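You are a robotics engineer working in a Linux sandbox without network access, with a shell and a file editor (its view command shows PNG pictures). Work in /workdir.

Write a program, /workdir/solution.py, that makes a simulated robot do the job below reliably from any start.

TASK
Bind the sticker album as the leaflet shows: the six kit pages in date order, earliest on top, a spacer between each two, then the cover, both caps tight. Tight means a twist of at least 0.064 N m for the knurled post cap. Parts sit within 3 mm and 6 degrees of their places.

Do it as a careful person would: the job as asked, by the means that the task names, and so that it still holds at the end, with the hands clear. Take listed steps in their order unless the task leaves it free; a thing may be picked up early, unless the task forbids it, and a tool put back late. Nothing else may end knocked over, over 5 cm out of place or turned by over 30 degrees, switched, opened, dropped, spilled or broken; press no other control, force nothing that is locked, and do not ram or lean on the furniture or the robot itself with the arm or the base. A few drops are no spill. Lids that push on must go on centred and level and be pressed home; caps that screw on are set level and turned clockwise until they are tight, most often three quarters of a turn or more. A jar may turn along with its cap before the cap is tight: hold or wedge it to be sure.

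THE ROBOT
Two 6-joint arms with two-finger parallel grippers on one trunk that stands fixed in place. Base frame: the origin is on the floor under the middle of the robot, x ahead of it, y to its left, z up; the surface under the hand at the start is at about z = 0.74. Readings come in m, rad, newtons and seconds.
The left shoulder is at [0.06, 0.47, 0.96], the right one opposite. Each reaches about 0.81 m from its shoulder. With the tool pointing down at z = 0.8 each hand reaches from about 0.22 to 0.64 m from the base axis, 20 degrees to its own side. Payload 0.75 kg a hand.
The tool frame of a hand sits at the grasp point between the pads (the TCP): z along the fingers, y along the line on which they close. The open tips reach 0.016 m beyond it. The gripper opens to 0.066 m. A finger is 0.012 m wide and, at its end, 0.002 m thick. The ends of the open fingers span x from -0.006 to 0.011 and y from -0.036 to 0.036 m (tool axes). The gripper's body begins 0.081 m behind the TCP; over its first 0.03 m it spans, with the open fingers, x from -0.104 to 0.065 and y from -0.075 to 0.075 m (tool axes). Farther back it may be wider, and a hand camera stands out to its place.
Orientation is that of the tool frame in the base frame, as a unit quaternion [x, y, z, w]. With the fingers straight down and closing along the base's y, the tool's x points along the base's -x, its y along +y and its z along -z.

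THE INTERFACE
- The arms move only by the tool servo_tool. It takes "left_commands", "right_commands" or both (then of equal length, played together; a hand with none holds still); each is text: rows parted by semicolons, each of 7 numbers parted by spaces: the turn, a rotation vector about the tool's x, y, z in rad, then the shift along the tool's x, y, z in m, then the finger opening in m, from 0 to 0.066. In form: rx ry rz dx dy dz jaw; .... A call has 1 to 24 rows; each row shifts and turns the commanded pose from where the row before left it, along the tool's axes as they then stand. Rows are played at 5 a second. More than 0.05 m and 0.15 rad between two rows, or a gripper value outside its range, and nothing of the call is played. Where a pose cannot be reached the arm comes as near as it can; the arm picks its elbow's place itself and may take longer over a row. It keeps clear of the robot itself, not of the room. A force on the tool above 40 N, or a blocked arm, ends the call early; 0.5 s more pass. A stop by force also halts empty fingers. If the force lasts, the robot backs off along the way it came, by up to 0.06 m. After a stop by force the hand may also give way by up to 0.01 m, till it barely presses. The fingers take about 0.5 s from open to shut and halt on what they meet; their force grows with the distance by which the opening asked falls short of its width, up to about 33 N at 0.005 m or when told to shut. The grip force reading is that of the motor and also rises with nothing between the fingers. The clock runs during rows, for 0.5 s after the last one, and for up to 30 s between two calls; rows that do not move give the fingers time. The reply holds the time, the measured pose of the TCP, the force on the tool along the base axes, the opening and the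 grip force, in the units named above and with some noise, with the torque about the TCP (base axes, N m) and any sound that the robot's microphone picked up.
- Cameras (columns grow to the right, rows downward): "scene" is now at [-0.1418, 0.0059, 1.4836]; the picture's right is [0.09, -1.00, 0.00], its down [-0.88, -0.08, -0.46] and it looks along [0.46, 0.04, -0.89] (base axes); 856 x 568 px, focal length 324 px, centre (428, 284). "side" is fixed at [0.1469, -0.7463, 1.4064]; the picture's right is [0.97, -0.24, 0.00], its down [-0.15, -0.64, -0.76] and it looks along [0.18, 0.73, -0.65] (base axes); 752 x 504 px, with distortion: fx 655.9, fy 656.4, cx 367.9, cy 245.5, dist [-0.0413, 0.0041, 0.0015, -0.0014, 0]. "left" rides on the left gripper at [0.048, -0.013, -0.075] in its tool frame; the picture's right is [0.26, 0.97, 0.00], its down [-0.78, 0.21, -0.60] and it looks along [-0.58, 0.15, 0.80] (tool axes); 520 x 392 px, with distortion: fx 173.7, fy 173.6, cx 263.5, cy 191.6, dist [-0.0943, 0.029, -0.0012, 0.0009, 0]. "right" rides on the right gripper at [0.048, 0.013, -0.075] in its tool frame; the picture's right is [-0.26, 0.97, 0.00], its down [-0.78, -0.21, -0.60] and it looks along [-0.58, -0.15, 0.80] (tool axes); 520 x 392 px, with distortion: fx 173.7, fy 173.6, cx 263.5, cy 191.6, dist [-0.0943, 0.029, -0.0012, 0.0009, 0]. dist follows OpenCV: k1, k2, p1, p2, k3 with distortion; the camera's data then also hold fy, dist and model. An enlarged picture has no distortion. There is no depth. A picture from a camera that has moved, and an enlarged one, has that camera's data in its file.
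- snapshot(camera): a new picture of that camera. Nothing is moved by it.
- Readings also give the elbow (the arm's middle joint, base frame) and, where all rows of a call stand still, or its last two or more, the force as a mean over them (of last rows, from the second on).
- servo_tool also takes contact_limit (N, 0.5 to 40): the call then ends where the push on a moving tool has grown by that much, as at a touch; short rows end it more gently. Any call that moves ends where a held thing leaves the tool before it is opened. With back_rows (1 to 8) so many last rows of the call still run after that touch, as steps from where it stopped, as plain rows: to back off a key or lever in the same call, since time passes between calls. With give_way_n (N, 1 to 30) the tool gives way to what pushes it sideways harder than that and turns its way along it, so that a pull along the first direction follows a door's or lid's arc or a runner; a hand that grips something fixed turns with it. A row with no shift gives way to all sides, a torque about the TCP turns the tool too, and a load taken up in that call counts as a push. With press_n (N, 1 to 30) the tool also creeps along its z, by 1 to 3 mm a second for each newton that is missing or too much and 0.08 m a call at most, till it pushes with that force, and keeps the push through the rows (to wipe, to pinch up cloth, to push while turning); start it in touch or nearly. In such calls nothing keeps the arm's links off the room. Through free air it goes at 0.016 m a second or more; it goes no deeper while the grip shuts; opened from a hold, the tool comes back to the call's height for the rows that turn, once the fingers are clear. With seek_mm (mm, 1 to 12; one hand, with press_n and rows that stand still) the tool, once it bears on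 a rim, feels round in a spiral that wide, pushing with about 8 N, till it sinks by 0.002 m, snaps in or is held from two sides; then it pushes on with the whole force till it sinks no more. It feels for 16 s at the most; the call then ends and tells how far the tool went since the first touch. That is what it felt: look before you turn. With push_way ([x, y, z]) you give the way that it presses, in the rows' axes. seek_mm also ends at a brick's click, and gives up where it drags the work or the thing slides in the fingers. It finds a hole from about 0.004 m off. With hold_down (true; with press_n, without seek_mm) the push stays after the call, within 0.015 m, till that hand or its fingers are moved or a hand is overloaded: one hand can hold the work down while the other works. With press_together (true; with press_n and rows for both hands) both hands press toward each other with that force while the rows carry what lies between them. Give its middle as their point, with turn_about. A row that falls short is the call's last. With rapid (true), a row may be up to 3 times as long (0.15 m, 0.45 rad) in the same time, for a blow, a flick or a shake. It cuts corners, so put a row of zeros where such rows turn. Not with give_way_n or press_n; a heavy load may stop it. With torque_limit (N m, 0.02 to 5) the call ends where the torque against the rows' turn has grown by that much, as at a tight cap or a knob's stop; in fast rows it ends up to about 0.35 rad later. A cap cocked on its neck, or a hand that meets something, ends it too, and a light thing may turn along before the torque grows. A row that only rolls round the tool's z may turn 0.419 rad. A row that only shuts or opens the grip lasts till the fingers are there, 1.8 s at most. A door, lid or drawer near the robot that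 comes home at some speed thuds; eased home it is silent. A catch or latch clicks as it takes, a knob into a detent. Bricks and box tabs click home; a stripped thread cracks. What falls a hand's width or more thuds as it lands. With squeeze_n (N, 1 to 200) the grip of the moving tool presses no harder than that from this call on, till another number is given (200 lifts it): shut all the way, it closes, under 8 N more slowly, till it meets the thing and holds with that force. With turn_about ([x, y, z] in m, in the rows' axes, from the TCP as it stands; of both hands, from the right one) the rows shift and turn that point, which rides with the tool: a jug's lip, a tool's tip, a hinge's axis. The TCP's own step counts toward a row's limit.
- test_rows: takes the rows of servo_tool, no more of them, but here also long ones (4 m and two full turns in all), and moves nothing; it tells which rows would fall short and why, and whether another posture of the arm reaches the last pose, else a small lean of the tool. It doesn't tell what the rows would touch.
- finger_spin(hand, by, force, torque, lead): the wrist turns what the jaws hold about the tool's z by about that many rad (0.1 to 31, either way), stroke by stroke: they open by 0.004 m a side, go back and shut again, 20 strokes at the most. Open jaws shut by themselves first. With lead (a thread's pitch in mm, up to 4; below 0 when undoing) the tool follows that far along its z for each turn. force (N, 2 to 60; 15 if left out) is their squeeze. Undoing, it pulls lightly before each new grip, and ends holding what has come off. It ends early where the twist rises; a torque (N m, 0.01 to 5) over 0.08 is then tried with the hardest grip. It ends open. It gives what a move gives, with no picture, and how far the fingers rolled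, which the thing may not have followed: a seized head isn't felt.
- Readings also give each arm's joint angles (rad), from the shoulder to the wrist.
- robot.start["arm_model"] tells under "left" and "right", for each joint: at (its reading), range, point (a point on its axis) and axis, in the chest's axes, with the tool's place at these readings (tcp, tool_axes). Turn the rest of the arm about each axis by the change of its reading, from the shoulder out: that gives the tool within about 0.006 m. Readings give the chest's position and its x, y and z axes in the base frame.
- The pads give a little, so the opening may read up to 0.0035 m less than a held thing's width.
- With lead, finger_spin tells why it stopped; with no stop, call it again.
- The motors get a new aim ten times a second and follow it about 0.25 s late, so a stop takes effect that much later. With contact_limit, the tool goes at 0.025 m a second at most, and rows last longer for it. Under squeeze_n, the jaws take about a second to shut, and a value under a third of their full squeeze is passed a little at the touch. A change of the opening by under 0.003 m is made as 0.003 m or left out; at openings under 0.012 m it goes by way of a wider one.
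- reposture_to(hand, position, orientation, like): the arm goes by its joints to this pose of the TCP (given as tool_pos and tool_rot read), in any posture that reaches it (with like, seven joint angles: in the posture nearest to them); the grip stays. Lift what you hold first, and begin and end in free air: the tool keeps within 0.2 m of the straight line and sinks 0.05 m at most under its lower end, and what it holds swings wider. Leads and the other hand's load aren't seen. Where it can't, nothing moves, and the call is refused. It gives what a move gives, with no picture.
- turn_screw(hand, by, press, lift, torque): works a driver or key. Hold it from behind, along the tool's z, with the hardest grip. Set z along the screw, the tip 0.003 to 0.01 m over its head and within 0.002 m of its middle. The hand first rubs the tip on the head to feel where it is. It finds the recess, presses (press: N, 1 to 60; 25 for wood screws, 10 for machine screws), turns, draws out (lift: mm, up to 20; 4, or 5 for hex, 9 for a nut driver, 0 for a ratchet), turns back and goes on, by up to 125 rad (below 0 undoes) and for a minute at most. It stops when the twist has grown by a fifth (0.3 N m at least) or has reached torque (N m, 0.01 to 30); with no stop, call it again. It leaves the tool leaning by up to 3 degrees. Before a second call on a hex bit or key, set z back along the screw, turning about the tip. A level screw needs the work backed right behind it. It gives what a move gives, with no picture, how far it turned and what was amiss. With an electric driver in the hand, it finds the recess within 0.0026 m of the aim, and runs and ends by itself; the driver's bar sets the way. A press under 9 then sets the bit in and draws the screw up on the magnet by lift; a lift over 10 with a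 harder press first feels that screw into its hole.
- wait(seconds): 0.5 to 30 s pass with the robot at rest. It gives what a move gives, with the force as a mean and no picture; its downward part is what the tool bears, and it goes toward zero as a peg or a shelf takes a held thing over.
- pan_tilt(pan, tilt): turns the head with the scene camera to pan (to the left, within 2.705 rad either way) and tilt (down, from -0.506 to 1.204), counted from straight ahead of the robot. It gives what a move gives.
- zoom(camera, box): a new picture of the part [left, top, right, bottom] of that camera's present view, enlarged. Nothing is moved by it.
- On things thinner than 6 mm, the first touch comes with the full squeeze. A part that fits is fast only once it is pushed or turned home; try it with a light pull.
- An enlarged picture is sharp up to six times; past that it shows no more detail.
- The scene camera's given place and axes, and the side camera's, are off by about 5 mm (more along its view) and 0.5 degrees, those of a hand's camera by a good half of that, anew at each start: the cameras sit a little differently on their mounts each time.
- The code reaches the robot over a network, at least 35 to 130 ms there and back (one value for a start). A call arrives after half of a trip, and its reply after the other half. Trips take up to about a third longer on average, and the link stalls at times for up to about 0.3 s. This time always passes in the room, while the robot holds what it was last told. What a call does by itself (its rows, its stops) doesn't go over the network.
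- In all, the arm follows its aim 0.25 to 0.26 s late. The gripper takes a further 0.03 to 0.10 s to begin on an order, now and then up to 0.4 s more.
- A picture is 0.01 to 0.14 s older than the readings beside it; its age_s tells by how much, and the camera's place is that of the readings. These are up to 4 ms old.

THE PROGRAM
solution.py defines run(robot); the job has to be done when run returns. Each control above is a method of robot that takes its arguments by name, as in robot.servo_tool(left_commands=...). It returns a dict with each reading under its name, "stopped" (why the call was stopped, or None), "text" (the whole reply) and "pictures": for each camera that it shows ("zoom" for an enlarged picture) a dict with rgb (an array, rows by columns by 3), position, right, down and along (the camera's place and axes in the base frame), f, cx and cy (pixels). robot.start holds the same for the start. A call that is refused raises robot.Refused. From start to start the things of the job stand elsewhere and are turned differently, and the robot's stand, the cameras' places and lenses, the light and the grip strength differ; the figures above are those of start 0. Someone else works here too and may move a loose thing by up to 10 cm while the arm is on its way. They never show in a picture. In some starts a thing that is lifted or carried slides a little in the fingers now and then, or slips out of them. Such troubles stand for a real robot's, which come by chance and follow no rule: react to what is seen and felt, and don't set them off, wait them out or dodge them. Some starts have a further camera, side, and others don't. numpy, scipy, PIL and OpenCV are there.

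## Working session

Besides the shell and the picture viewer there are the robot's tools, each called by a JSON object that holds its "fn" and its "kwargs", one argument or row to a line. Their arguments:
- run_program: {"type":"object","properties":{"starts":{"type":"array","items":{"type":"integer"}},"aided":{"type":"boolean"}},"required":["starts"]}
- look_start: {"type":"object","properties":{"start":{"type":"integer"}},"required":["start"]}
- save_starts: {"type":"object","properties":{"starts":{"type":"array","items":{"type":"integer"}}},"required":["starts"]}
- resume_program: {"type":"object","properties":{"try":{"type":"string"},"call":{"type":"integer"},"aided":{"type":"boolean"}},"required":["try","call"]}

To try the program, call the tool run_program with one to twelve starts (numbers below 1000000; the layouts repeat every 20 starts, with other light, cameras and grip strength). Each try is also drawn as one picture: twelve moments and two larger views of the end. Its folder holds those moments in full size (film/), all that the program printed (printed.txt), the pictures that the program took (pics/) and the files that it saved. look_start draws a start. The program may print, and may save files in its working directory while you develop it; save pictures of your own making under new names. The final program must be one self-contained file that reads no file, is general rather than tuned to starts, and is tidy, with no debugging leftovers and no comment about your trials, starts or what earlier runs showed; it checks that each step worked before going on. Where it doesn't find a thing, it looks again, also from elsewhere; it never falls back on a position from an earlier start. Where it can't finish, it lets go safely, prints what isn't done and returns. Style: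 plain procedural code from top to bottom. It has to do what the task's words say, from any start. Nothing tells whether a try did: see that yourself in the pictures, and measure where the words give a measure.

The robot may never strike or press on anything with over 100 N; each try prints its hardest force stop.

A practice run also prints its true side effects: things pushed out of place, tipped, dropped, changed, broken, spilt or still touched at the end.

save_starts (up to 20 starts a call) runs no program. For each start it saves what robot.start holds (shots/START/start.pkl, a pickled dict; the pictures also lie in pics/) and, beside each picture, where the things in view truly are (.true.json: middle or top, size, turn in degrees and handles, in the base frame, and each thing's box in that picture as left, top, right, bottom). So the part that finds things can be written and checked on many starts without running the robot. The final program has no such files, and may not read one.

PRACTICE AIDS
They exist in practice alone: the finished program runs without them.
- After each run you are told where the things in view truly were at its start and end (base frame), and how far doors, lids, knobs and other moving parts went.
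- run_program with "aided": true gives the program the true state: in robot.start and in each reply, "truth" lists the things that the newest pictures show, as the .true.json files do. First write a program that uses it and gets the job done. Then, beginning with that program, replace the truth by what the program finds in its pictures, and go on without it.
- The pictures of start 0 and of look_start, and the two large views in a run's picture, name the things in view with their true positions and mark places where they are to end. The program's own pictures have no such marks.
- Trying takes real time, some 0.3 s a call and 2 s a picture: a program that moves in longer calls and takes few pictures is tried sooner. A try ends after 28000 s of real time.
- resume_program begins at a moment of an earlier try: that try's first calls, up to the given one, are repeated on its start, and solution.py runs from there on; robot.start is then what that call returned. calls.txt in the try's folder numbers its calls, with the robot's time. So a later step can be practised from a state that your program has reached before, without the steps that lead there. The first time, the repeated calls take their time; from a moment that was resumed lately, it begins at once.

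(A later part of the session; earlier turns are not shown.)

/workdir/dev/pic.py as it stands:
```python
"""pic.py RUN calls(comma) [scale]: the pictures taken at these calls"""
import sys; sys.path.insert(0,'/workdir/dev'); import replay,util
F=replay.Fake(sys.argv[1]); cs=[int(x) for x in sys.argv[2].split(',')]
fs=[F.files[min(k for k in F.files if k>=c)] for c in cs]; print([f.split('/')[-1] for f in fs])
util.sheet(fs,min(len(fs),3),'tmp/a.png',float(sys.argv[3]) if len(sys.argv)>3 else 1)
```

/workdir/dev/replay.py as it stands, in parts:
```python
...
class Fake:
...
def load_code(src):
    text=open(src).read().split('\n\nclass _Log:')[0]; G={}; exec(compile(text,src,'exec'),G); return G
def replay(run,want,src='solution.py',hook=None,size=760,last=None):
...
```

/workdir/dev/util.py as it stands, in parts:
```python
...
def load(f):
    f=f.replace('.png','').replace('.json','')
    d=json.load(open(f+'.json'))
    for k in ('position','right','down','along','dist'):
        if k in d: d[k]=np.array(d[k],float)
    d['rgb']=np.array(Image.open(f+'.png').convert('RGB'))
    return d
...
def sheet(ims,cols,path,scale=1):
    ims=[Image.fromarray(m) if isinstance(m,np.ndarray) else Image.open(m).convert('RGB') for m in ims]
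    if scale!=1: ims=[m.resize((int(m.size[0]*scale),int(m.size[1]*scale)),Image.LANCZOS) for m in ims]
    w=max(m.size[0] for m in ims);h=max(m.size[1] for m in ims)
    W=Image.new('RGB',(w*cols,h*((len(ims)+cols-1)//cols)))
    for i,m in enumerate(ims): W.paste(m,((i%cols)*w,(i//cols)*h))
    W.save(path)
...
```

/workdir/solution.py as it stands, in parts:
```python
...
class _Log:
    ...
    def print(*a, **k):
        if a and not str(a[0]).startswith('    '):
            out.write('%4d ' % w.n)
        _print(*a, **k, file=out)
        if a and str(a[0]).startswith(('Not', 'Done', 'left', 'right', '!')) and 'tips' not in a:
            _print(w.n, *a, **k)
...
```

{"fn": "run_program", "kwargs": {
  "starts": [0,6,10,3]
}}

```text
start 0: the program ran to its end; ended at 505 s after 422 calls; force stops 0; side effects: none; picture: runs/014_start0/film.png
truly, at the start (base frame, m): green winter kit page middle [0.441, 0.2, 0.759], turned -90.0 degrees; spacer strip middle [0.29, 0.28, 0.758], turned -90.0 degrees; purple moon kit page middle [0.441, -0.24, 0.759], turned -90.0 degrees; spacer strip middle [0.29, 0.19, 0.758], turned -90.0 degrees; orange pumpkin kit page middle [0.441, 0.024, 0.759], turned -90.0 degrees; spacer strip middle [0.29, 0.1, 0.758], turned -90.0 degrees; brown acorn kit page middle [0.441, 0.288, 0.759], turned -90.0 degrees; spacer strip middle [0.29, -0.23, 0.758], turned -90.0 degrees; blue school kit page middle [0.441, -0.328, 0.759], turned -90.0 degrees; spacer strip middle [0.29, -0.32, 0.758], turned -90.0 degrees; red apple kit page middle [0.441, 0.112, 0.759], turned -90.0 degrees; album front cover middle [0.447, -0.152, 0.757], turned -90.0 degrees; knurled post cap middle [0.285, -0.029, 0.756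], turned 90.0 degrees; knurled post cap middle [0.285, -0.099, 0.756], turned 90.0 degrees; album back cover middle [0.44, -0.064, 0.769], turned -90.0 degrees; album board middle [0.39, -0.02, 0.748], turned -90.0 degrees
truly, at the end (base frame, m): green winter kit page middle [0.441, -0.064, 0.754], turned -90.0 degrees; spacer strip middle [0.519, -0.064, 0.771], turned -90.0 degrees; purple moon kit page middle [0.441, -0.064, 0.758], turned -90.0 degrees; spacer strip middle [0.519, -0.064, 0.767], turned -89.0 degrees; orange pumpkin kit page middle [0.441, -0.064, 0.762], turned -90.0 degrees; spacer strip middle [0.519, -0.064, 0.763], turned -90.0 degrees; brown acorn kit page middle [0.441, -0.065, 0.766], turned -90.0 degrees; spacer strip middle [0.519, -0.064, 0.755], turned -90.0 degrees; blue school kit page middle [0.44, -0.065, 0.771], turned -90.0 degrees; spacer strip middle [0.519, -0.064, 0.759], turned -90.0 degrees; red apple kit page middle [0.44, -0.065, 0.778], turned -90.0 degrees; album front cover middle [0.447, -0.152, 0.757], turned -90.0 degrees; knurled post cap middle [0.285, -0.029, 0.756], turned 90.0 degrees; knurled post cap middle [0.285, -0.099, 0.756], turned 90.0 degrees
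422 Not done: not seated

start 6: the program ran to its end; ended at 586 s after 482 calls; force stops 0; side effects: none; picture: runs/014_start6/film.png
truly, at the start (base frame, m): green winter kit page middle [0.441, 0.15, 0.759], turned -90.0 degrees; spacer strip middle [0.29, 0.23, 0.758], turned -90.0 degrees; purple moon kit page middle [0.441, -0.29, 0.759], turned -90.0 degrees; spacer strip middle [0.29, 0.14, 0.758], turned -90.0 degrees; orange pumpkin kit page middle [0.441, -0.026, 0.759], turned -90.0 degrees; spacer strip middle [0.29, 0.05, 0.758], turned -90.0 degrees; brown acorn kit page middle [0.441, 0.238, 0.759], turned -90.0 degrees; spacer strip middle [0.29, -0.28, 0.758], turned -90.0 degrees; blue school kit page middle [0.441, -0.378, 0.759], turned -90.0 degrees; spacer strip middle [0.29, -0.37, 0.758], turned -90.0 degrees; red apple kit page middle [0.441, 0.062, 0.759], turned -90.0 degrees; album front cover middle [0.447, -0.202, 0.757], turned -90.0 degrees; knurled post cap middle [0.285, -0.079, 0.756], turned 90.0 degrees; knurled post cap middle [0.285, -0.149, 0.756], turned 90.0 degrees; album board middle [0.39, -0.07, 0.748], turned -90.0 degrees; album back cover middle [0.44, -0.114, 0.769], turned -90.0 degrees
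truly, at the end (base frame, m): green winter kit page middle [0.441, -0.114, 0.754], turned -90.0 degrees; spacer strip middle [0.519, -0.113, 0.771], turned -90.0 degrees; purple moon kit page middle [0.441, -0.114, 0.758], turned -90.0 degrees; spacer strip middle [0.519, -0.113, 0.767], turned -89.0 degrees; orange pumpkin kit page middle [0.441, -0.114, 0.762], turned -89.0 degrees; spacer strip middle [0.519, -0.113, 0.763], turned -89.0 degrees; brown acorn kit page middle [0.441, -0.115, 0.766], turned -90.0 degrees; spacer strip middle [0.519, -0.113, 0.754], turned -90.0 degrees; blue school kit page middle [0.441, -0.113, 0.77], turned -91.0 degrees; spacer strip middle [0.519, -0.114, 0.759], turned -90.0 degrees; red apple kit page middle [0.441, -0.114, 0.775], turned -90.0 degrees; album front cover middle [0.447, -0.114, 0.777], turned -90.0 degrees; knurled post cap middle [0.285, -0.079, 0.756], turned 90.0 degrees; knurled post cap middle [0.285, -0.149, 0.756], turned 90.0 degrees

start 10: the program ran to its end; ended at 104 s after 66 calls; force stops 0; side effects: none; picture: runs/014_start10/film.png
truly, at the start (base frame, m): green winter kit page middle [0.491, 0.15, 0.759], turned -90.0 degrees; spacer strip middle [0.34, 0.23, 0.758], turned -90.0 degrees; purple moon kit page middle [0.491, -0.29, 0.759], turned -90.0 degrees; spacer strip middle [0.34, 0.14, 0.758], turned -90.0 degrees; orange pumpkin kit page middle [0.491, -0.026, 0.759], turned -90.0 degrees; spacer strip middle [0.34, 0.05, 0.758], turned -90.0 degrees; brown acorn kit page middle [0.491, 0.238, 0.759], turned -90.0 degrees; spacer strip middle [0.34, -0.28, 0.758], turned -90.0 degrees; blue school kit page middle [0.491, -0.378, 0.759], turned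 -90.0 degrees; spacer strip middle [0.34, -0.37, 0.758], turned -90.0 degrees; red apple kit page middle [0.491, 0.062, 0.759], turned -90.0 degrees; album front cover middle [0.497, -0.202, 0.757], turned -90.0 degrees; knurled post cap middle [0.353, -0.085, 0.756], turned -48.0 degrees; knurled post cap middle [0.335, -0.149, 0.756], turned 90.0 degrees; album back cover middle [0.49, -0.114, 0.769], turned -90.0 degrees; album board middle [0.44, -0.07, 0.748], turned -90.0 degrees
truly, at the end (base frame, m): green winter kit page middle [0.491, -0.114, 0.756], turned -90.0 degrees; spacer strip middle [0.34, 0.23, 0.758], turned -90.0 degrees; purple moon kit page middle [0.491, -0.29, 0.759], turned -90.0 degrees; spacer strip middle [0.537, -0.118, 0.753], turned -180.0 degrees; orange pumpkin kit page middle [0.491, -0.026, 0.759], turned -90.0 degrees; spacer strip middle [0.34, 0.05, 0.758], turned -90.0 degrees; brown acorn kit page middle [0.491, 0.238, 0.759], turned -90.0 degrees; spacer strip middle [0.34, -0.28, 0.758], turned -90.0 degrees; blue school kit page middle [0.491, -0.378, 0.759], turned -90.0 degrees; spacer strip middle [0.34, -0.37, 0.758], turned -90.0 degrees; red apple kit page middle [0.491, 0.062, 0.759], turned -90.0 degrees; album front cover middle [0.497, -0.202, 0.757], turned -90.0 degrees; knurled post cap middle [0.353, -0.085, 0.756], turned -48.0 degrees; knurled post cap middle [0.335, -0.149, 0.756], turned 90.0 degrees
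66 Not done: not seated

start 3: the program ran to its end; ended at 493 s after 416 calls; force stops 0; side effects: none; picture: runs/014_start3/film.png
truly, at the start (base frame, m): green winter kit page middle [0.441, 0.3, 0.759], turned -90.0 degrees; spacer strip middle [0.29, 0.38, 0.758], turned -90.0 degrees; purple moon kit page middle [0.441, -0.14, 0.759], turned -90.0 degrees; spacer strip middle [0.29, 0.29, 0.758], turned -90.0 degrees; orange pumpkin kit page middle [0.441, 0.124, 0.759], turned -90.0 degrees; spacer strip middle [0.29, 0.2, 0.758], turned -90.0 degrees; brown acorn kit page middle [0.441, 0.388, 0.759], turned -90.0 degrees; spacer strip middle [0.29, -0.13, 0.758], turned -90.0 degrees; blue school kit page middle [0.441, -0.228, 0.759], turned -90.0 degrees; spacer strip middle [0.29, -0.22, 0.758], turned -90.0 degrees; red apple kit page middle [0.441, 0.212, 0.759], turned -90.0 degrees; album front cover middle [0.447, -0.052, 0.757], turned -90.0 degrees; knurled post cap middle [0.285, 0.071, 0.756], turned 90.0 degrees; knurled post cap middle [0.285, 0.001, 0.756], turned 90.0 degrees; album back cover middle [0.44, 0.036, 0.769], turned -90.0 degrees; album board middle [0.39, 0.08, 0.748], turned -90.0 degrees
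truly, at the end (base frame, m): green winter kit page middle [0.441, 0.037, 0.754], turned -90.0 degrees; spacer strip middle [0.518, 0.037, 0.763], turned -90.0 degrees; purple moon kit page middle [0.441, 0.037, 0.758], turned -90.0 degrees; spacer strip middle [0.519, 0.036, 0.754], turned -90.0 degrees; orange pumpkin kit page middle [0.441, 0.037, 0.762], turned -90.0 degrees; spacer strip middle [0.519, 0.037, 0.759], turned -90.0 degrees; brown acorn kit page middle [0.441, 0.036, 0.766], turned -89.0 degrees; spacer strip middle [0.518, 0.037, 0.767], turned -91.0 degrees; blue school kit page middle [0.441, 0.038, 0.77], turned -91.0 degrees; spacer strip middle [0.519, 0.037, 0.771], turned -90.0 degrees; red apple kit page middle [0.441, 0.037, 0.775], turned -90.0 degrees; album front cover middle [0.447, 0.037, 0.777], turned -91.0 degrees; knurled post cap middle [0.285, 0.071, 0.756], turned 90.0 degrees; knurled post cap middle [0.285, 0.001, 0.756], turned 90.0 degrees
```

```bash
cd /workdir; grep -hE "TAP|SEATED" runs/014_start{0,6,3}/debug.txt | sed -e 's/  */ /g' | cut -c1-130; tail -32 runs/014_start10/debug.txt | cut -c1-140
```

```text
 34 TAP green 0 0.0045 [-0.9 -5. 38.5 -0.6 -0.2 -0.4] [-1.4 -5.2 40.4 -0.6 -0.9 -0.4] [-0.5 -0.9 1. ]
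 36 TAP green 0 0.0065 [-1.4 -2.3 33.7 -0.3 -0.8 -0.3] [-2. -2.7 40.1 -0.4 -3.6 -0.4] [-1.4 0.8 1.7]
 41 TAP green 1 0.0045 [-0.1 0.2 33.5 0.3 -0.1 -0.1] [-0.4 0.1 33.8 0.4 -0.2 -0. ] [ 0.4 -0.2 1.1]
 47 SEATED green 54 1.00 [ 1.3 0. -0.8 0.2 0. 0. ]
 74 TAP spacer 4 0 0.0045 [ 0.4 -0.7 35.4 -0.2 -0.3 -0.1] [-0. 0.1 35. -0.3 -0.1 -0.2] [2. 0.9 1.6]
 80 SEATED spacer 4 33 0.82 [-0.2 -0.1 0.2 -0.4 0.3 -0.3]
 97 TAP purple 0 0.0045 [ 0. 1. 38.1 0.4 0. -0.3] [ 0.2 1.4 39.4 0.4 -1.3 -0.3] [-2.1 -3.1 2. ]
 99 TAP purple 0 0.0065 [ 1.4 1.6 36.8 0.1 -1.7 0.2] [ 1.4 1.8 40.2 0.2 -4.4 0.2] [-1.9 -1.6 1.3]
 105 TAP purple 1 0.0045 [-0.4 0.2 35. 0.1 0.1 -0.2] [-0.5 0.6 36.4 0. -1.3 -0.1] [-2.2 -3.4 1.3]
 111 SEATED purple 54 1.00 [ 1.3 0.7 -0.5 0.2 0.1 0.3]
 140 TAP spacer 2 0 0.0045 [-0.3 -0.2 35.7 -0.2 -0. -0.2] [-0.4 -0.1 35.4 -0.2 -0. -0.2] [1.4 0.6 1.7]
 146 SEATED spacer 2 35 0.88 [-0.3 0.9 1.4 -0.1 -0.7 0.3]
 178 TAP orange 0 0.0045 [-0.6 1.5 37.5 0.1 -0.2 -0.1] [-1.1 2. 40.1 0.4 -2.1 0.1] [1.1 0.1 1.4]
 192 TAP orange 1 0.0045 [-0.1 -0.2 35.3 -0.1 -0.1 -0.1] [-0.4 0.6 36.4 0. -1.1 0. ] [-2.4 -3.9 0.6]
 198 SEATED orange 52 0.96 [ 1.2 -0.6 -1.1 0.3 0.1 -0.1]
 221 TAP spacer 3 0 0.0045 [-0.5 -0.6 34.5 -0.4 0.1 0. ] [-0.5 -0.2 34.2 -0.2 0.1 0.3] [-0.4 -0.1 0.6]
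 227 SEATED spacer 3 32 0.80 [-0.3 -0.5 0.8 -0.4 -0. -0.5]
 250 TAP brown 0 0.0045 [-0.1 -0.6 38.3 -0.5 -0. 0.3] [-0.5 -1.1 39.9 -0.4 -0.9 0.3] [-0.8 2.6 2.1]
 252 TAP brown 0 0.0065 [-0.5 0.9 32.3 0.4 -0.6 0. ] [-0.9 0.5 35.5 0.3 -2.3 -0. ] [-1.6 3.5 0.6]
 258 SEATED brown 52 0.96 [ 1. -0.5 -1.1 0.4 -0.1 0. ]
 306 TAP spacer 0 0 0.0045 [-1. -0.3 34.3 -0.1 -0. 0.2] [-1.3 0.1 34. 0.3 -0. 0.5] [1.5 0.1 1.3]
 312 SEATED spacer 0 34 0.85 [-0.3 0.3 1. -0.5 -0.2 0.3]
 338 TAP blue 0 0.0045 [-0.6 -0.4 35.9 0.1 0.1 -0.1] [-0.5 -0.1 37.1 0.1 -1.4 -0.1] [0.6 0.3 0.8]
 340 TAP blue 0 0.0065 [-0.8 -1.8 34. -0.4 -1.5 -0.2] [-0.9 -1. 34. -0.3 -1.4 -0.1] [-2.9 -3.3 0.7]
 346 SEATED blue 54 1.00 [ 1. -1.4 -1.1 0. -0.1 -0.3]
 390 TAP spacer 1 0 0.0045 [-1.3 -1. 33.7 -0.3 0.1 -0. ] [-1.6 -0.3 33.3 -0.3 0.2 -0. ] [-2.8 -3.8 0.6]
 396 SEATED spacer 1 33 0.82 [-0.3 -0.6 1.2 0.1 0.1 -0.4]
 416 TAP red 0 0.0045 [ 0.1 -0.6 35.6 0. -0.1 -0. ] [-0.2 -0.5 36. 0.2 -0.2 0. ] [ 1.3 -0.9 1. ]
 422 SEATED red 54 1.00 [ 0.9 -0.8 4.2 0.1 -2.4 0.1]
 48 TAP green 0 0.0045 [-0.2 0.3 34.9 -0.3 -0. 0.1] [-0.8 0.4 35.3 -0.3 -0.1 0.1] [-0.3 0.5 1.2]
 54 SEATED green 54 1.00 [ 1. 0.2 -1. 0.3 -0. 0.2]
 77 TAP spacer 0 0 0.0045 [-0.3 0.2 34.9 -0.2 -0.1 0.1] [-0.8 0.4 35. 0.3 -0.1 0.3] [2.1 1.5 0.7]
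 83 SEATED spacer 0 36 0.90 [-0.3 0.4 0.5 -0.5 -0.4 -0.1]
 101 TAP purple 0 0.0045 [ 0.4 -0.5 34.6 0. -0.1 -0.1] [-0.1 -0.3 34.6 0. -0.1 -0.1] [1. 0.7 1.1]
 107 SEATED purple 54 1.00 [ 0.9 -0.6 -1. 0.1 -0.1 -0.2]
 134 TAP spacer 4 0 0.0045 [-1.2 -0.4 31.9 -0. 0.1 0. ] [-1.4 -0.3 31.6 0.4 0.2 0.3] [2.2 2.1 1. ]
 140 SEATED spacer 4 34 0.85 [-0.2 -0.5 -0. -0.4 -0.4 -0.5]
 156 TAP orange 0 0.0045 [-0.6 -0.1 34.6 -0.3 0. -0.1] [-1.2 0.2 34.9 -0.2 -0.1 -0. ] [0.3 0.1 2. ]
 162 SEATED orange 54 1.00 [ 1. 0.3 -1. 0.2 -0.1 0.1]
 185 TAP spacer 2 0 0.0045 [-0.5 0.6 35.7 0.1 0. 0.4] [-0.8 0.9 35.3 0.3 0.2 0.5] [2.2 2.4 1.8]
 191 SEATED spacer 2 36 0.90 [-0.5 0.7 0.5 -0.7 -0.7 -0.9]
 229 TAP brown 0 0.0045 [-0.7 -0.3 34.6 -0.3 -0.1 0.1] [-0.9 -0.2 34.8 -0.2 -0.1 0.1] [1. 0.7 1.8]
 235 SEATED brown 54 1.00 [ 0.9 -1. -0.8 0.2 -0.1 -0.3]
 294 TAP spacer 1 0 0.0045 [-0.1 0.6 35.5 0. 0.1 -0.1] [-0.6 0.7 35.5 0.1 0.1 -0.1] [2. 0.5 0.8]
 300 SEATED spacer 1 36 0.90 [-0.3 0.1 0.9 -0.3 -0.7 0.7]
 317 TAP blue 0 0.0045 [-0.5 0.1 35.6 -0.4 -0.1 0.1] [-1. 0.6 38.7 0.1 -2.8 0.1] [-3.8 -4.5 1.4]
 327 TAP blue 1 0.0045 [-0.8 -1.3 35.5 -0.3 -0.1 -0.1] [-0.9 -0.8 37.9 -0.2 -2. 0.2] [-2. -3.5 0.5]
 329 TAP blue 1 0.0065 [ 0.6 1.2 37. 0.2 -2.1 0.2] [ 0.4 1.6 37.4 0.2 -2.2 0.3] [-3.8 -2.9 1.5]
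 335 SEATED blue 54 1.00 [ 0.9 0.1 -0.5 0.3 -0.1 -0.7]
 384 TAP spacer 3 0 0.0045 [-0.5 1. 36. -0.1 -0.1 -0.1] [-0.9 1. 36.1 0.1 0. 0.1] [1.7 1.9 2.1]
 390 SEATED spacer 3 35 0.88 [-0.2 0.8 1.4 -0.3 -0.4 0.3]
 411 TAP red 0 0.0045 [-1.3 0.9 35.6 0. -0. 0.3] [-2.1 1.6 40.1 0.2 -2.6 0.5] [-2.3 -3.1 2.1]
 421 TAP red 1 0.0045 [-1.8 -0.4 34. -0.3 0.2 -0.1] [-2.5 0. 40. 0.2 -2.9 0.1] [-3.2 -3.2 1.3]
 432 TAP red 2 0.0045 [-1.7 0.3 33.4 -0.4 0.1 0.2] [-2.2 0.9 39.9 0. -3.3 0.4] [-3. -3.9 2. ]
 444 TAP red 3 0.0045 [ 0.4 -0.6 34.9 0. -0. 0.1] [-0.1 -0.4 34.8 0. -0.1 0. ] [0.4 1.6 1. ]
 450 SEATED red 54 1.00 [ 0.9 -0. -0.7 0.1 -0.1 0.4]
 476 TAP cover 0 0.0045 [-0.4 0.1 38.1 -0.1 0.1 -0.1] [-0.9 0.5 38.5 -0. -0.3 -0. ] [0.9 0. 2.1]
 482 SEATED cover 28 1.00 [-0.1 0. 0.6 -0. 0. 0.3]
 32 TAP green 0 0.0045 [-0.6 0.8 34.8 0.3 -0.1 0.1] [-0.6 1. 34.9 0.4 -0.2 0.1] [-0.1 -0.2 1.5]
 38 SEATED green 54 1.00 [ 1.1 0.6 -1.8 0.1 -0. 0. ]
 66 TAP spacer 3 0 0.0045 [ 0.9 0.5 35.2 -0. -0.2 0.2] [ 0.7 0.4 35.1 0.1 -0.2 0.2] [ 0.5 -0.7 1.2]
 72 SEATED spacer 3 34 0.85 [-0.1 -0.1 -0.1 0.1 -0.3 -0.2]
 94 TAP purple 0 0.0045 [-0.2 1.3 37.8 -0. -0.2 0.1] [-0.8 1.3 39.6 0. -1.7 0.1] [-3.6 -6.3 1.8]
 96 TAP purple 0 0.0065 [-0.1 1.4 36.9 0.2 -1.6 0.2] [-0.6 1.4 39.4 0.2 -3.7 0.2] [-2.2 -1.2 1.6]
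 102 TAP purple 1 0.0045 [ 0.7 1.2 37.7 0.3 -0.4 -0.1] [ 0.1 1.4 37.2 0.2 -0.4 -0.1] [-2.5 -4.5 1.3]
 104 TAP purple 1 0.0065 [-0.2 0.9 32.5 0. -0.4 0.1] [-0.8 0.9 32. 0. -0.4 0.2] [1.6 1.7 1.2]
 110 SEATED purple 54 1.00 [ 1.3 0.7 -1.1 0.2 0. 0.1]
 136 TAP spacer 1 0 0.0045 [-0.7 0.1 35. -0.1 -0.1 -0.1] [-0.9 -0. 34.7 0.1 -0.1 0.1] [0. 0.5 0. ]
 142 SEATED spacer 1 34 0.85 [-0.3 0.8 0.8 0.2 -0.3 0.5]
 160 TAP orange 0 0.0045 [-0.1 0.4 32.8 0.1 0.1 0.2] [-0.2 0.7 32.7 0.3 0.1 0.2] [ 0.8 -1. 1.4]
 166 SEATED orange 52 0.96 [ 1.3 0.9 -1.5 -0.3 0. 0.2]
 195 TAP spacer 2 0 0.0045 [ 0.1 -0.1 34.3 -0.1 0. 0.1] [-0.2 -0. 34.3 0.1 -0. 0. ] [ 1.3 -0.4 1.1]
 201 SEATED spacer 2 34 0.85 [-0.5 0.2 0.1 0.7 -0.3 0.7]
 219 TAP brown 0 0.0045 [-0.6 -0.5 35.4 -0.2 -0. 0.1] [-0.8 -0.6 35. -0.1 -0. -0. ] [ 1.2 -1. 2. ]
 225 SEATED brown 54 1.00 [ 1.3 0.8 -0.9 -0.1 0. 0.6]
 271 TAP spacer 0 0 0.0045 [-0.4 0.1 35.2 0.1 -0.3 -0.3] [-0.5 0.4 34.1 0.6 -3.9 0.1] [-0.9 0.4 0.5]
 277 SEATED spacer 0 31 0.78 [-0.5 0.1 0.4 0.9 -0.2 1.1]
 297 TAP blue 0 0.0045 [ 0.9 1.4 36. 0.1 -0.1 -0.3] [ 0.1 1.6 36. 0.2 -0.2 -0.2] [-4.5 -7.2 1.6]
 303 SEATED blue 54 1.00 [ 1.4 0.4 -1. -0.1 -0.1 -0.9]
 353 TAP spacer 4 0 0.0045 [-0.7 -0. 35.2 0.4 0.1 0.1] [-0.8 0.3 35.1 0.4 0.2 -0. ] [ 0.8 -0.7 1.6]
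 359 SEATED spacer 4 32 0.80 [-0.3 0.2 1.1 0.5 -0.1 0.3]
 376 TAP red 0 0.0045 [-0.3 0.8 35.2 0.1 -0.1 0.1] [-0.6 0.7 35.3 0.2 -0.1 0. ] [ 0.5 -1. 1.6]
 382 SEATED red 52 0.96 [ 1.2 0.9 -1.1 0.1 0. 0. ]
 407 TAP cover 0 0.0045 [ 0.5 1. 40.4 0.4 -0.3 -0.1] [-0.2 1.4 39.8 0.4 -0.3 -0.1] [-3.5 -5.5 0.1]
 410 TAP cover 0 0.0065 [ 0.6 1.3 39.1 0.4 -0.1 -0.4] [ 0.1 1.5 39.2 0.5 -0.5 -0.3] [-2.1 -5.4 2.5]
 416 SEATED cover 28 1.00 [ 0.2 0.9 -0.2 0.2 0.6 -0.4]
  39   grip 1.00 [ 1.3  0.3  0.4  0.6 -0.3 -0.8]
  41   look right False [(166, 149), (0, 0), (56, 6)] moved [ 0.8  3.7  0.9 -0.3 -0.1  0.1] sd [0.06 0.07 0.05 0.02 0.05 0.02]
  41   grip 1.00 [-0.   0.1 -0.2  0.2  0.1  0.1]
  43   look right False [(158, 106), (0, 0), (52, 8)] moved [ 0.  -0.6 -0.1 -0.1 -0.1 -0.1] sd [0.05 0.08 0.05 0.02 0.06 0.02]
  43   grip 1.00 [-0.  0. -0.  0. -0.  0.]
  44   lined False [ 1.4  0.8  0.2  0.  -0.1  0. ]
  45   lined False [ 0.1 -0.7  0.2 -0.2 -0.2 -0. ]
  46   look right False [(152, 91), (0, 0), (56, 9)] moved [-0.   0.3  0.1 -0.  -0.1 -0. ] sd [0.05 0.08 0.05 0.02 0.06 0.02]
  46   grip 1.00 [-0.  0. -0.  0.  0.  0.]
  46   lined True [-0.3 -0.3  0.5 -0.1 -0.2 -0. ]
  48   look right False [(149, 82), (0, 0), (54, 8)] moved [-0.  -0.   0.1 -0.  -0.  -0. ] sd [0.05 0.08 0.05 0.02 0.07 0.02]
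  48   grip 1.00 [ 0.   0.1  2.3  0.2 -1.5  0.1]
  48 TAP green 0 0.0045 [-0.9  0.  36.6 -0.2 -0.2  0.1] [-1.  -0.1 39.3  0.1 -1.7  0.1] [-0.3 -1.5  1.5]
  50   lined False [0.1 0.9 0.3 0.2 0.1 0. ]
  51   lined False [ 0.6 -0.3  0.4 -0.2 -0.1 -0. ]
  52   lined False [-0.7 -1.   0.3 -0.   0.  -0.1]
  53   lined False [-1.2 -0.7  0.3  0.   0.3  0. ]
  54   lined False [-0.8 -0.1 -0.   0.2  0.   0.1]
  55   look right False [(157, 93), (0, 0), (57, 9)] moved [-0. -0. -0.  0.  0.  0.] sd [0.05 0.08 0.05 0.02 0.07 0.02]
  55   grip 1.00 [ 0.   0.1  0.6  0.1 -0.4  0. ]
  55   lined True [-1.1 -0.1  0.8  0.3 -0.4  0.1]
  56   lined False [ 0.   1.1 -0.2  0.  -0.1 -0.2]
  57   lined False [-0.1 -0.4 -0.6  0.1 -0.   0.1]
  58   look right False [(154, 89), (0, 0), (56, 9)] moved [ 0.3  0.1 -0.1  0.  -0.   0. ] sd [0.05 0.08 0.05 0.02 0.07 0.02]
  58   grip 1.00 [ 0.  -0.   0.1 -0.  -0.1 -0. ]
  58   lined True [-0.3 -0.6 -0.3  0.1 -0.1  0.1]
  60   look right False [(148, 72), (0, 0), (62, 9)] moved [-0.1 -0.3  0.1  0.   0.  -0. ] sd [0.05 0.08 0.05 0.02 0.07 0.02]
  60   grip 1.00 [ 0.  0.  0.  0. -0.  0.]
  60 TAP green 1 0.0045 [-0.7 -0.5 34.4 -0.2 -0.1  0. ] [-1.  -0.6 34.6 -0.2 -0.1  0. ] [-3.1 -3.1  1.3]
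  63   look right False [(175, 137), (24, 15), (102, 30)] moved [ 0.1  0.3 -0.5 -0.  -0.  -0. ] sd [0.05 0.06 0.04 0.02 0.05 0.01]
  66 SEATED green 54 1.00 [ 1.2  0.3  3.2 -0.2 -1.7  0.5]
  66 Not done: not seated
```

```bash
cd /workdir; head -36 runs/014_start10/debug.txt | cut -c1-150 | tail -33; grep -h PLAN runs/014_start{0,6,3}/debug.txt | awk '{$1="";$2=""; printf "%s;", $0}'; python3 dev/pic.py 014_start10 18,26,30,35,39,64,66,48,60 0.8
```

```text
  12 cap score 0.51301116
  12     cover [ 128.9 -131.9    8. ] [-0.   0.   0.1];  12     spacer 0 [-99.9 299.9   8. ] [ 0. -0. -0.];  12     spacer 1 [-99.9 210.    8. ] [ 0. 
  12 PLAN green left cost 9.0 x -70 pitch 9 (array([-0.1 ,  0.24,  0.01]), 90)
  15   look left True [(176, 174), (4, 4), (69, 23)] moved [-2.1 15.3 -0.6  0.4  3.1  1.8] sd [0.11 0.06 0.06 0.03 0.07 0.01]
  17   look left False [(145, 108), (0, 0), (54, 20)] moved [ 0.6 -0.   0.1  0.1  0.   0.1] sd [0.03 0.03 0.03 0.03 0.05 0.02]
  17   lying green 1.00 [ 0.1  0.  -0.  -0.  -0.2 -0.1]
  17   over [-1.  -0.2 10.3  0.4  0.4  0.3]
  18   sunk [-1.  -1.3 -1.5 -0.3  0.3 -0.2] extra 0.0 [1.3 0.1 1.8]
  19   width 55.4
  21   look left False [(95, 58), (0, 0), (47, 15)] moved [ 0.4 -0.1 -0.5 -0.1  0.  -0. ] sd [0.03 0.06 0.04 0.04 0.07 0.02]
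  21   grip 0.96 [-0.8  0.1  0.2  0.1 -0.3  0. ]
  24   look left False [(67, 11), (0, 0), (109, 25)] moved [-0.7 -2.1  0.1  0.7  1.1  0.8] sd [0.32 0.33 0.73 0.22 0.27 0.13]
  24   look left True [(70, 16), (0, 0), (116, 50)] moved [ 5.2 -1.  -0.7  0.1 -0.3  0. ] sd [0.18 0.27 0.42 0.14 0.1  0.09]
  24   grip 1.00 [ 0.  -0.  -0.1 -0.1 -0.1 -0. ]
  26   look left False [(83, 30), (0, 0), (112, 39)] moved [ 0.2 -0.1  0.6  0.   0.2 -0. ] sd [0.17 0.09 0.24 0.08 0.07 0.07]
  26   grip 1.00 [-0. -0.  0. -0.  0.  0.]
  28   sunk [-0.9 -0.1 -0.3 -0.   0.1 -0. ] extra 0.0 [ 0.2 -0.9  0.7]
  30 PLAN green right cost 1.0 x -85 pitch 21 direct
  33   look right True [(145, 106), (0, 0), (146, 97)] moved [ 0.4  9.9  2.5 -1.2 -1.1 -1.1] sd [0.11 0.14 0.15 0.05 0.05 0.04]
  35   look right False [(124, 81), (0, 0), (105, 55)] moved [-0.8  1.1  0.   0.1  0.   0.3] sd [0.1  0.09 0.11 0.04 0.04 0.04]
  35   lying green 1.00 [-1.4  0.4  0.5  0.4  0.   0.1]
  35   over [ 0.6 -0.5 12.5 -0.   0.1  0.1]
  36   sunk [-0.1 -0.1 -0.9 -0.3  0.2  0.2] extra 0.0 [ 0.1 -0.4  1.6]
  37   width 55.4
  39   look right False [(110, 57), (0, 0), (84, 28)] moved [-0.2 -0.6 -1.3 -0.4  0.1 -0.1] sd [0.16 0.11 0.15 0.05 0.05 0.06]
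  39   grip 1.00 [ 1.3  0.3  0.4  0.6 -0.3 -0.8]
  41   look right False [(166, 149), (0, 0), (56, 6)] moved [ 0.8  3.7  0.9 -0.3 -0.1  0.1] sd [0.06 0.07 0.05 0.02 0.05 0.02]
  41   grip 1.00 [-0.   0.1 -0.2  0.2  0.1  0.1]
  43   look right False [(158, 106), (0, 0), (52, 8)] moved [ 0.  -0.6 -0.1 -0.1 -0.1 -0.1] sd [0.05 0.08 0.05 0.02 0.06 0.02]
  43   grip 1.00 [-0.  0. -0.  0. -0.  0.]
  44   lined False [ 1.4  0.8  0.2  0.  -0.1  0. ]
  45   lined False [ 0.1 -0.7  0.2 -0.2 -0.2 -0. ]
  46   look right False [(152, 91), (0, 0), (56, 9)] moved [-0.   0.3  0.1 -0.  -0.1 -0. ] sd [0.05 0.08 0.05 0.02 0.06 0.02]
  green left cost 7.7 x -115 pitch 33 direct;  spacer 4 right cost 0.4 x 0 pitch 15 direct;  purple right cost 0.0 x -70 pitch 9 direct;  spacer 2 right cost 0.9 x 0 pitch 18 direct;  orange right cost 1.6 x -85 pitch 24 direct;  spacer 3 right cost 3.8 x 0 pitch 18 direct;  brown left cost 5.5 x -100 pitch 33 direct;  spacer 0 left cost 10.8 x 0 pitch 9 (array([-0.1 , 0.12, 0.01]), 0);  spacer 0 right cost 3.9 x 0 pitch 21 direct;  blue right cost 0.0 x -70 pitch 9 direct;  spacer 1 left cost 10.9 x 0 pitch 9 (array([-0.1 , 0.12, 0.01]), 0);  spacer 1 right cost 4.0 x 0 pitch 21 direct;  red left cost 5.6 x -100 pitch 33 direct;  green left cost 8.4 x -70 pitch 9 (array([-0.1 , 0.24, 0.01]), 90);  green right cost 0.4 x -85 pitch 15 direct;  spacer 0 right cost 0.0 x 0 pitch 9 direct;  purple right cost 0.0 x -70 pitch 9 direct;  spacer 4 right cost 0.0 x 0 pitch 9 direct;  orange right cost 0.1 x -70 pitch 12 direct;  spacer 2 right cost 0.0 x 0 pitch 9 direct;  brown left cost 8.7 x -85 pitch 24 (array([0.13, 0.04, 0.01]), 0);  brown right cost 0.1 x -70 pitch 12 direct;  spacer 1 left cost 7.0 x 0 pitch 9 (array([-0.1 , 0.12, 0.01]), 0);  spacer 1 right cost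 0.0 x 0 pitch 9 direct;  blue right cost 0.0 x -70 pitch 9 direct;  spacer 3 left cost 7.0 x 0 pitch 9 (array([-0.1 , 0.12, 0.01]), 0);  spacer 3 right cost 0.0 x 0 pitch 9 direct;  red right cost 5.0 x -100 pitch 30 direct;  cover right cost 0.0 x -65 pitch 9 direct;  green left cost 0.1 x -70 pitch 12 direct;  spacer 3 left cost 2.6 x 0 pitch 21 direct;  purple right cost 1.8 x -85 pitch 24 direct;  spacer 1 left cost 2.7 x 0 pitch 21 direct;  orange left cost 0.0 x -70 pitch 12 direct;  spacer 2 left cost 2.8 x 0 pitch 21 direct;  brown left cost 0.0 x -70 pitch 12 direct;  spacer 0 right cost 12.5 x 0 pitch 9 (array([-0.06, -0.1 , 0. ]), 0);  spacer 0 left cost 1.5 x 0 pitch 27 direct;  blue right cost 2.4 x -85 pitch 27 direct;  spacer 4 right cost 12.5 x 0 pitch 9 (array([-0.06, -0.1 , 0. ]), 0);  spacer 4 left cost 1.5 x 0 pitch 27 direct;  red left cost 0.0 x -70 pitch 12 direct;  cover right cost 2.7 x -80 pitch 30 direct;['025_left.png', '031_left.png', '040_right.png', '043_right.png', '048_right.png', '078_zoom.png', '080_zoom.png', '059_right.png', '073_right.png']
```

View /workdir/tmp/a.png

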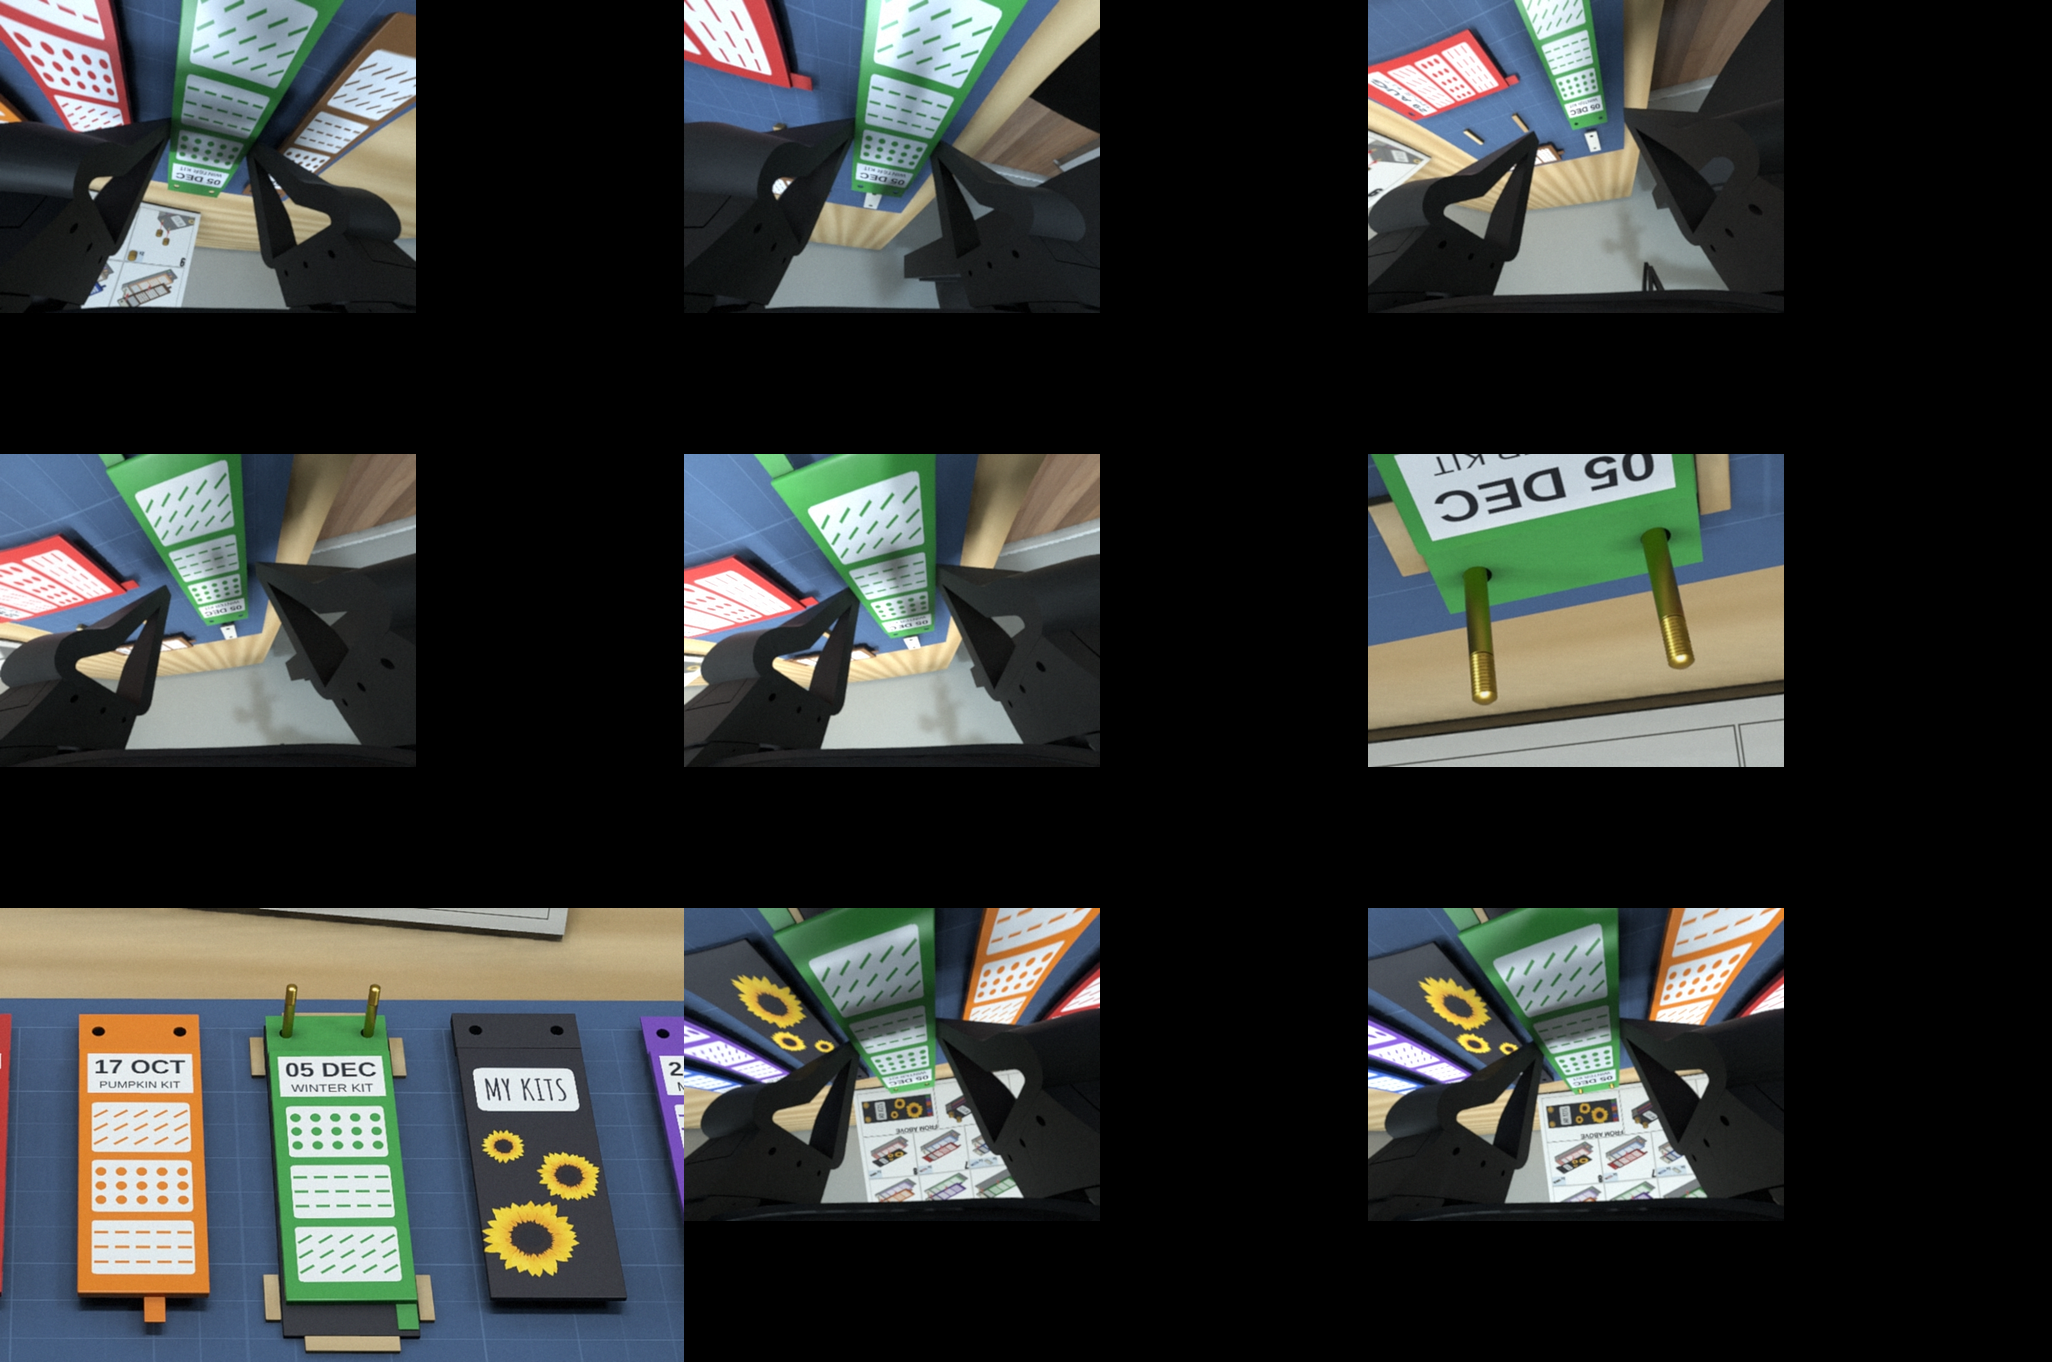

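```bash
cd /workdir; ls runs/014_start10/film; grep -n "" runs/014_start10/calls.txt | sed -n '26,44p' | cut -c1-100; python3 - <<'E'
import sys,glob; sys.path.insert(0,'/workdir/dev'); import util,replay,cv2,numpy as np
F=replay.Fake('014_start10')
ims=[]
for c in (24,26,33,35,39,41):
    im=util.load(F.files[c])['rgb']; ims.append(cv2.resize(im[60:260,130:380],None,fx=2.4,fy=2.4,interpolation=cv2.INTER_CUBIC))
util.sheet(ims,3,'tmp/a.png')
E
```

```text
00_0s.png
01_8s.png
02_22s.png
03_29s.png
04_40s.png
05_46s.png
06_61s.png
07_66s.png
08_80s.png
09_85s.png
10_99s.png
11_104s.png
26:26 43.4 s snapshot
27:27 45.6 s servo_tool
28:28 46.6 s servo_tool
29:29 47.8 s servo_tool
30:30 49.3 s servo_tool
31:31 53.3 s servo_tool
32:32 58.1 s servo_tool
33:33 58.3 s snapshot
34:34 61.2 s servo_tool
35:35 61.3 s snapshot
36:36 63.3 s servo_tool
37:37 64.9 s servo_tool
38:38 66.2 s servo_tool
39:39 66.3 s snapshot
40:40 71.0 s servo_tool
41:41 71.1 s snapshot
42:42 73.3 s servo_tool
43:43 73.5 s snapshot
44:44 75.7 s servo_tool
```

View /workdir/runs/014_start10/film.png

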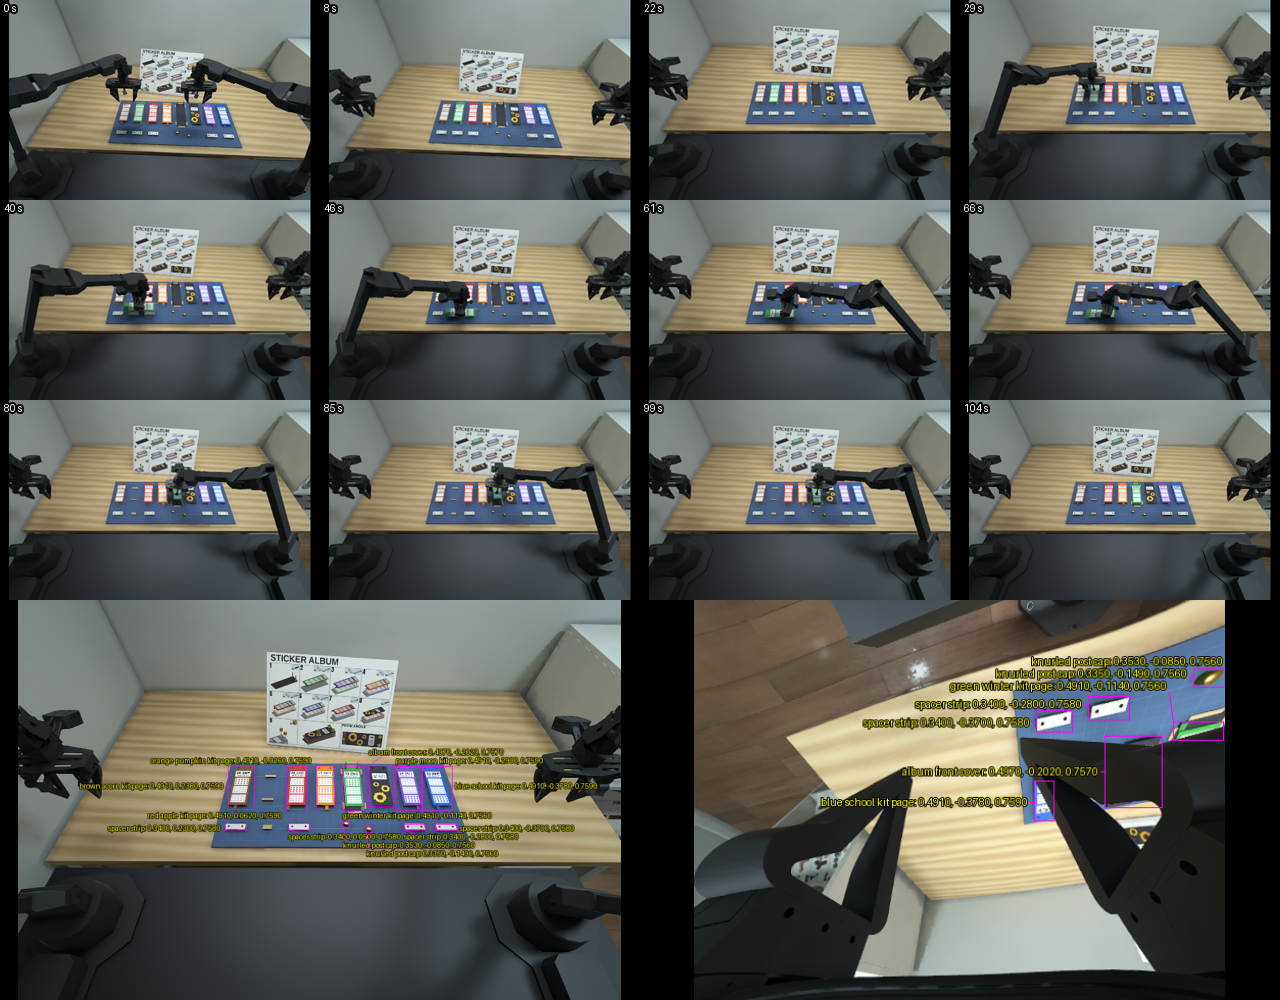

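```bash
cd /workdir
cat > dev/state.py <<'E'
"""state.py RUN [call]: replay a run with its own code, write the job as it was when call+1 was asked for to tmp/state_RUN.py"""
import sys,pickle,base64,zlib,io,contextlib; sys.path.insert(0,'/workdir/dev'); import replay
run=sys.argv[1]; last=int(sys.argv[2]) if len(sys.argv)>2 else 10**9
G=replay.load_code(f'runs/{run}/solution.py'); F=replay.Fake(run); F.L=[e for e in F.L if e[0]<=last]
keep={}
park=G['park']
def p(job,arm): keep['job']=job; return park(job,arm)
G['park']=p; G['print']=lambda *a,**k:None
send=G['send']
def s(job,arm,aims,**o):
    if F.i>=len(F.L): raise replay.End()
    return send(job,arm,aims,**o)
G['send']=s
try: G['run'](F)
except replay.End: pass
job=dict(keep['job']); job.pop('robot')
import numpy as np
job['wide']={k:{**v,'rgb':np.zeros(v['rgb'].shape,np.uint8)} for k,v in job['wide'].items()}
print(F.i,len(F.L),list(job['parts']),list(job['bound']))
open(f'tmp/state_{run}.py','w').write('\n\ndef saved_job(robot):\n    import pickle, base64, zlib\n    return {**pickle.loads(zlib.decompress(base64.b64decode(%r))), "robot": robot}\n'%base64.b64encode(zlib.compress(pickle.dumps(job))))
E
(time python3 dev/state.py 014_start6) 2>&1 | grep -v "^$" & (python3 dev/state.py 014_start3); wait; ls -la tmp/state*; tail -2 runs/014_start6/calls.txt runs/014_start3/calls.txt
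```

```text
416 416 ['cap 0', 'cap 1'] ['green', 'spacer bound 1', 'purple', 'spacer bound 3', 'orange', 'spacer bound 5', 'brown', 'spacer bound 7', 'blue', 'spacer bound 9', 'red', 'cover']
482 482 ['cap 0', 'cap 1'] ['green', 'spacer bound 1', 'purple', 'spacer bound 3', 'orange', 'spacer bound 5', 'brown', 'spacer bound 7', 'blue', 'spacer bound 9', 'red', 'cover']
real	1m18.490s
user	1m16.242s
sys	0m1.465s
-rw-r--r-- 1 agent agent    22324 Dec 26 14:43 tmp/state_014_start3.py
-rw-r--r-- 1 agent agent    22368 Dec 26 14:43 tmp/state_014_start6.py
-rw-r--r-- 1 agent agent 39404926 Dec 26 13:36 tmp/states_009_start1.pkl
-rw-r--r-- 1 agent agent 14780946 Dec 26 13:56 tmp/states_011_start0.pkltail: option used in invalid context -- 2
```

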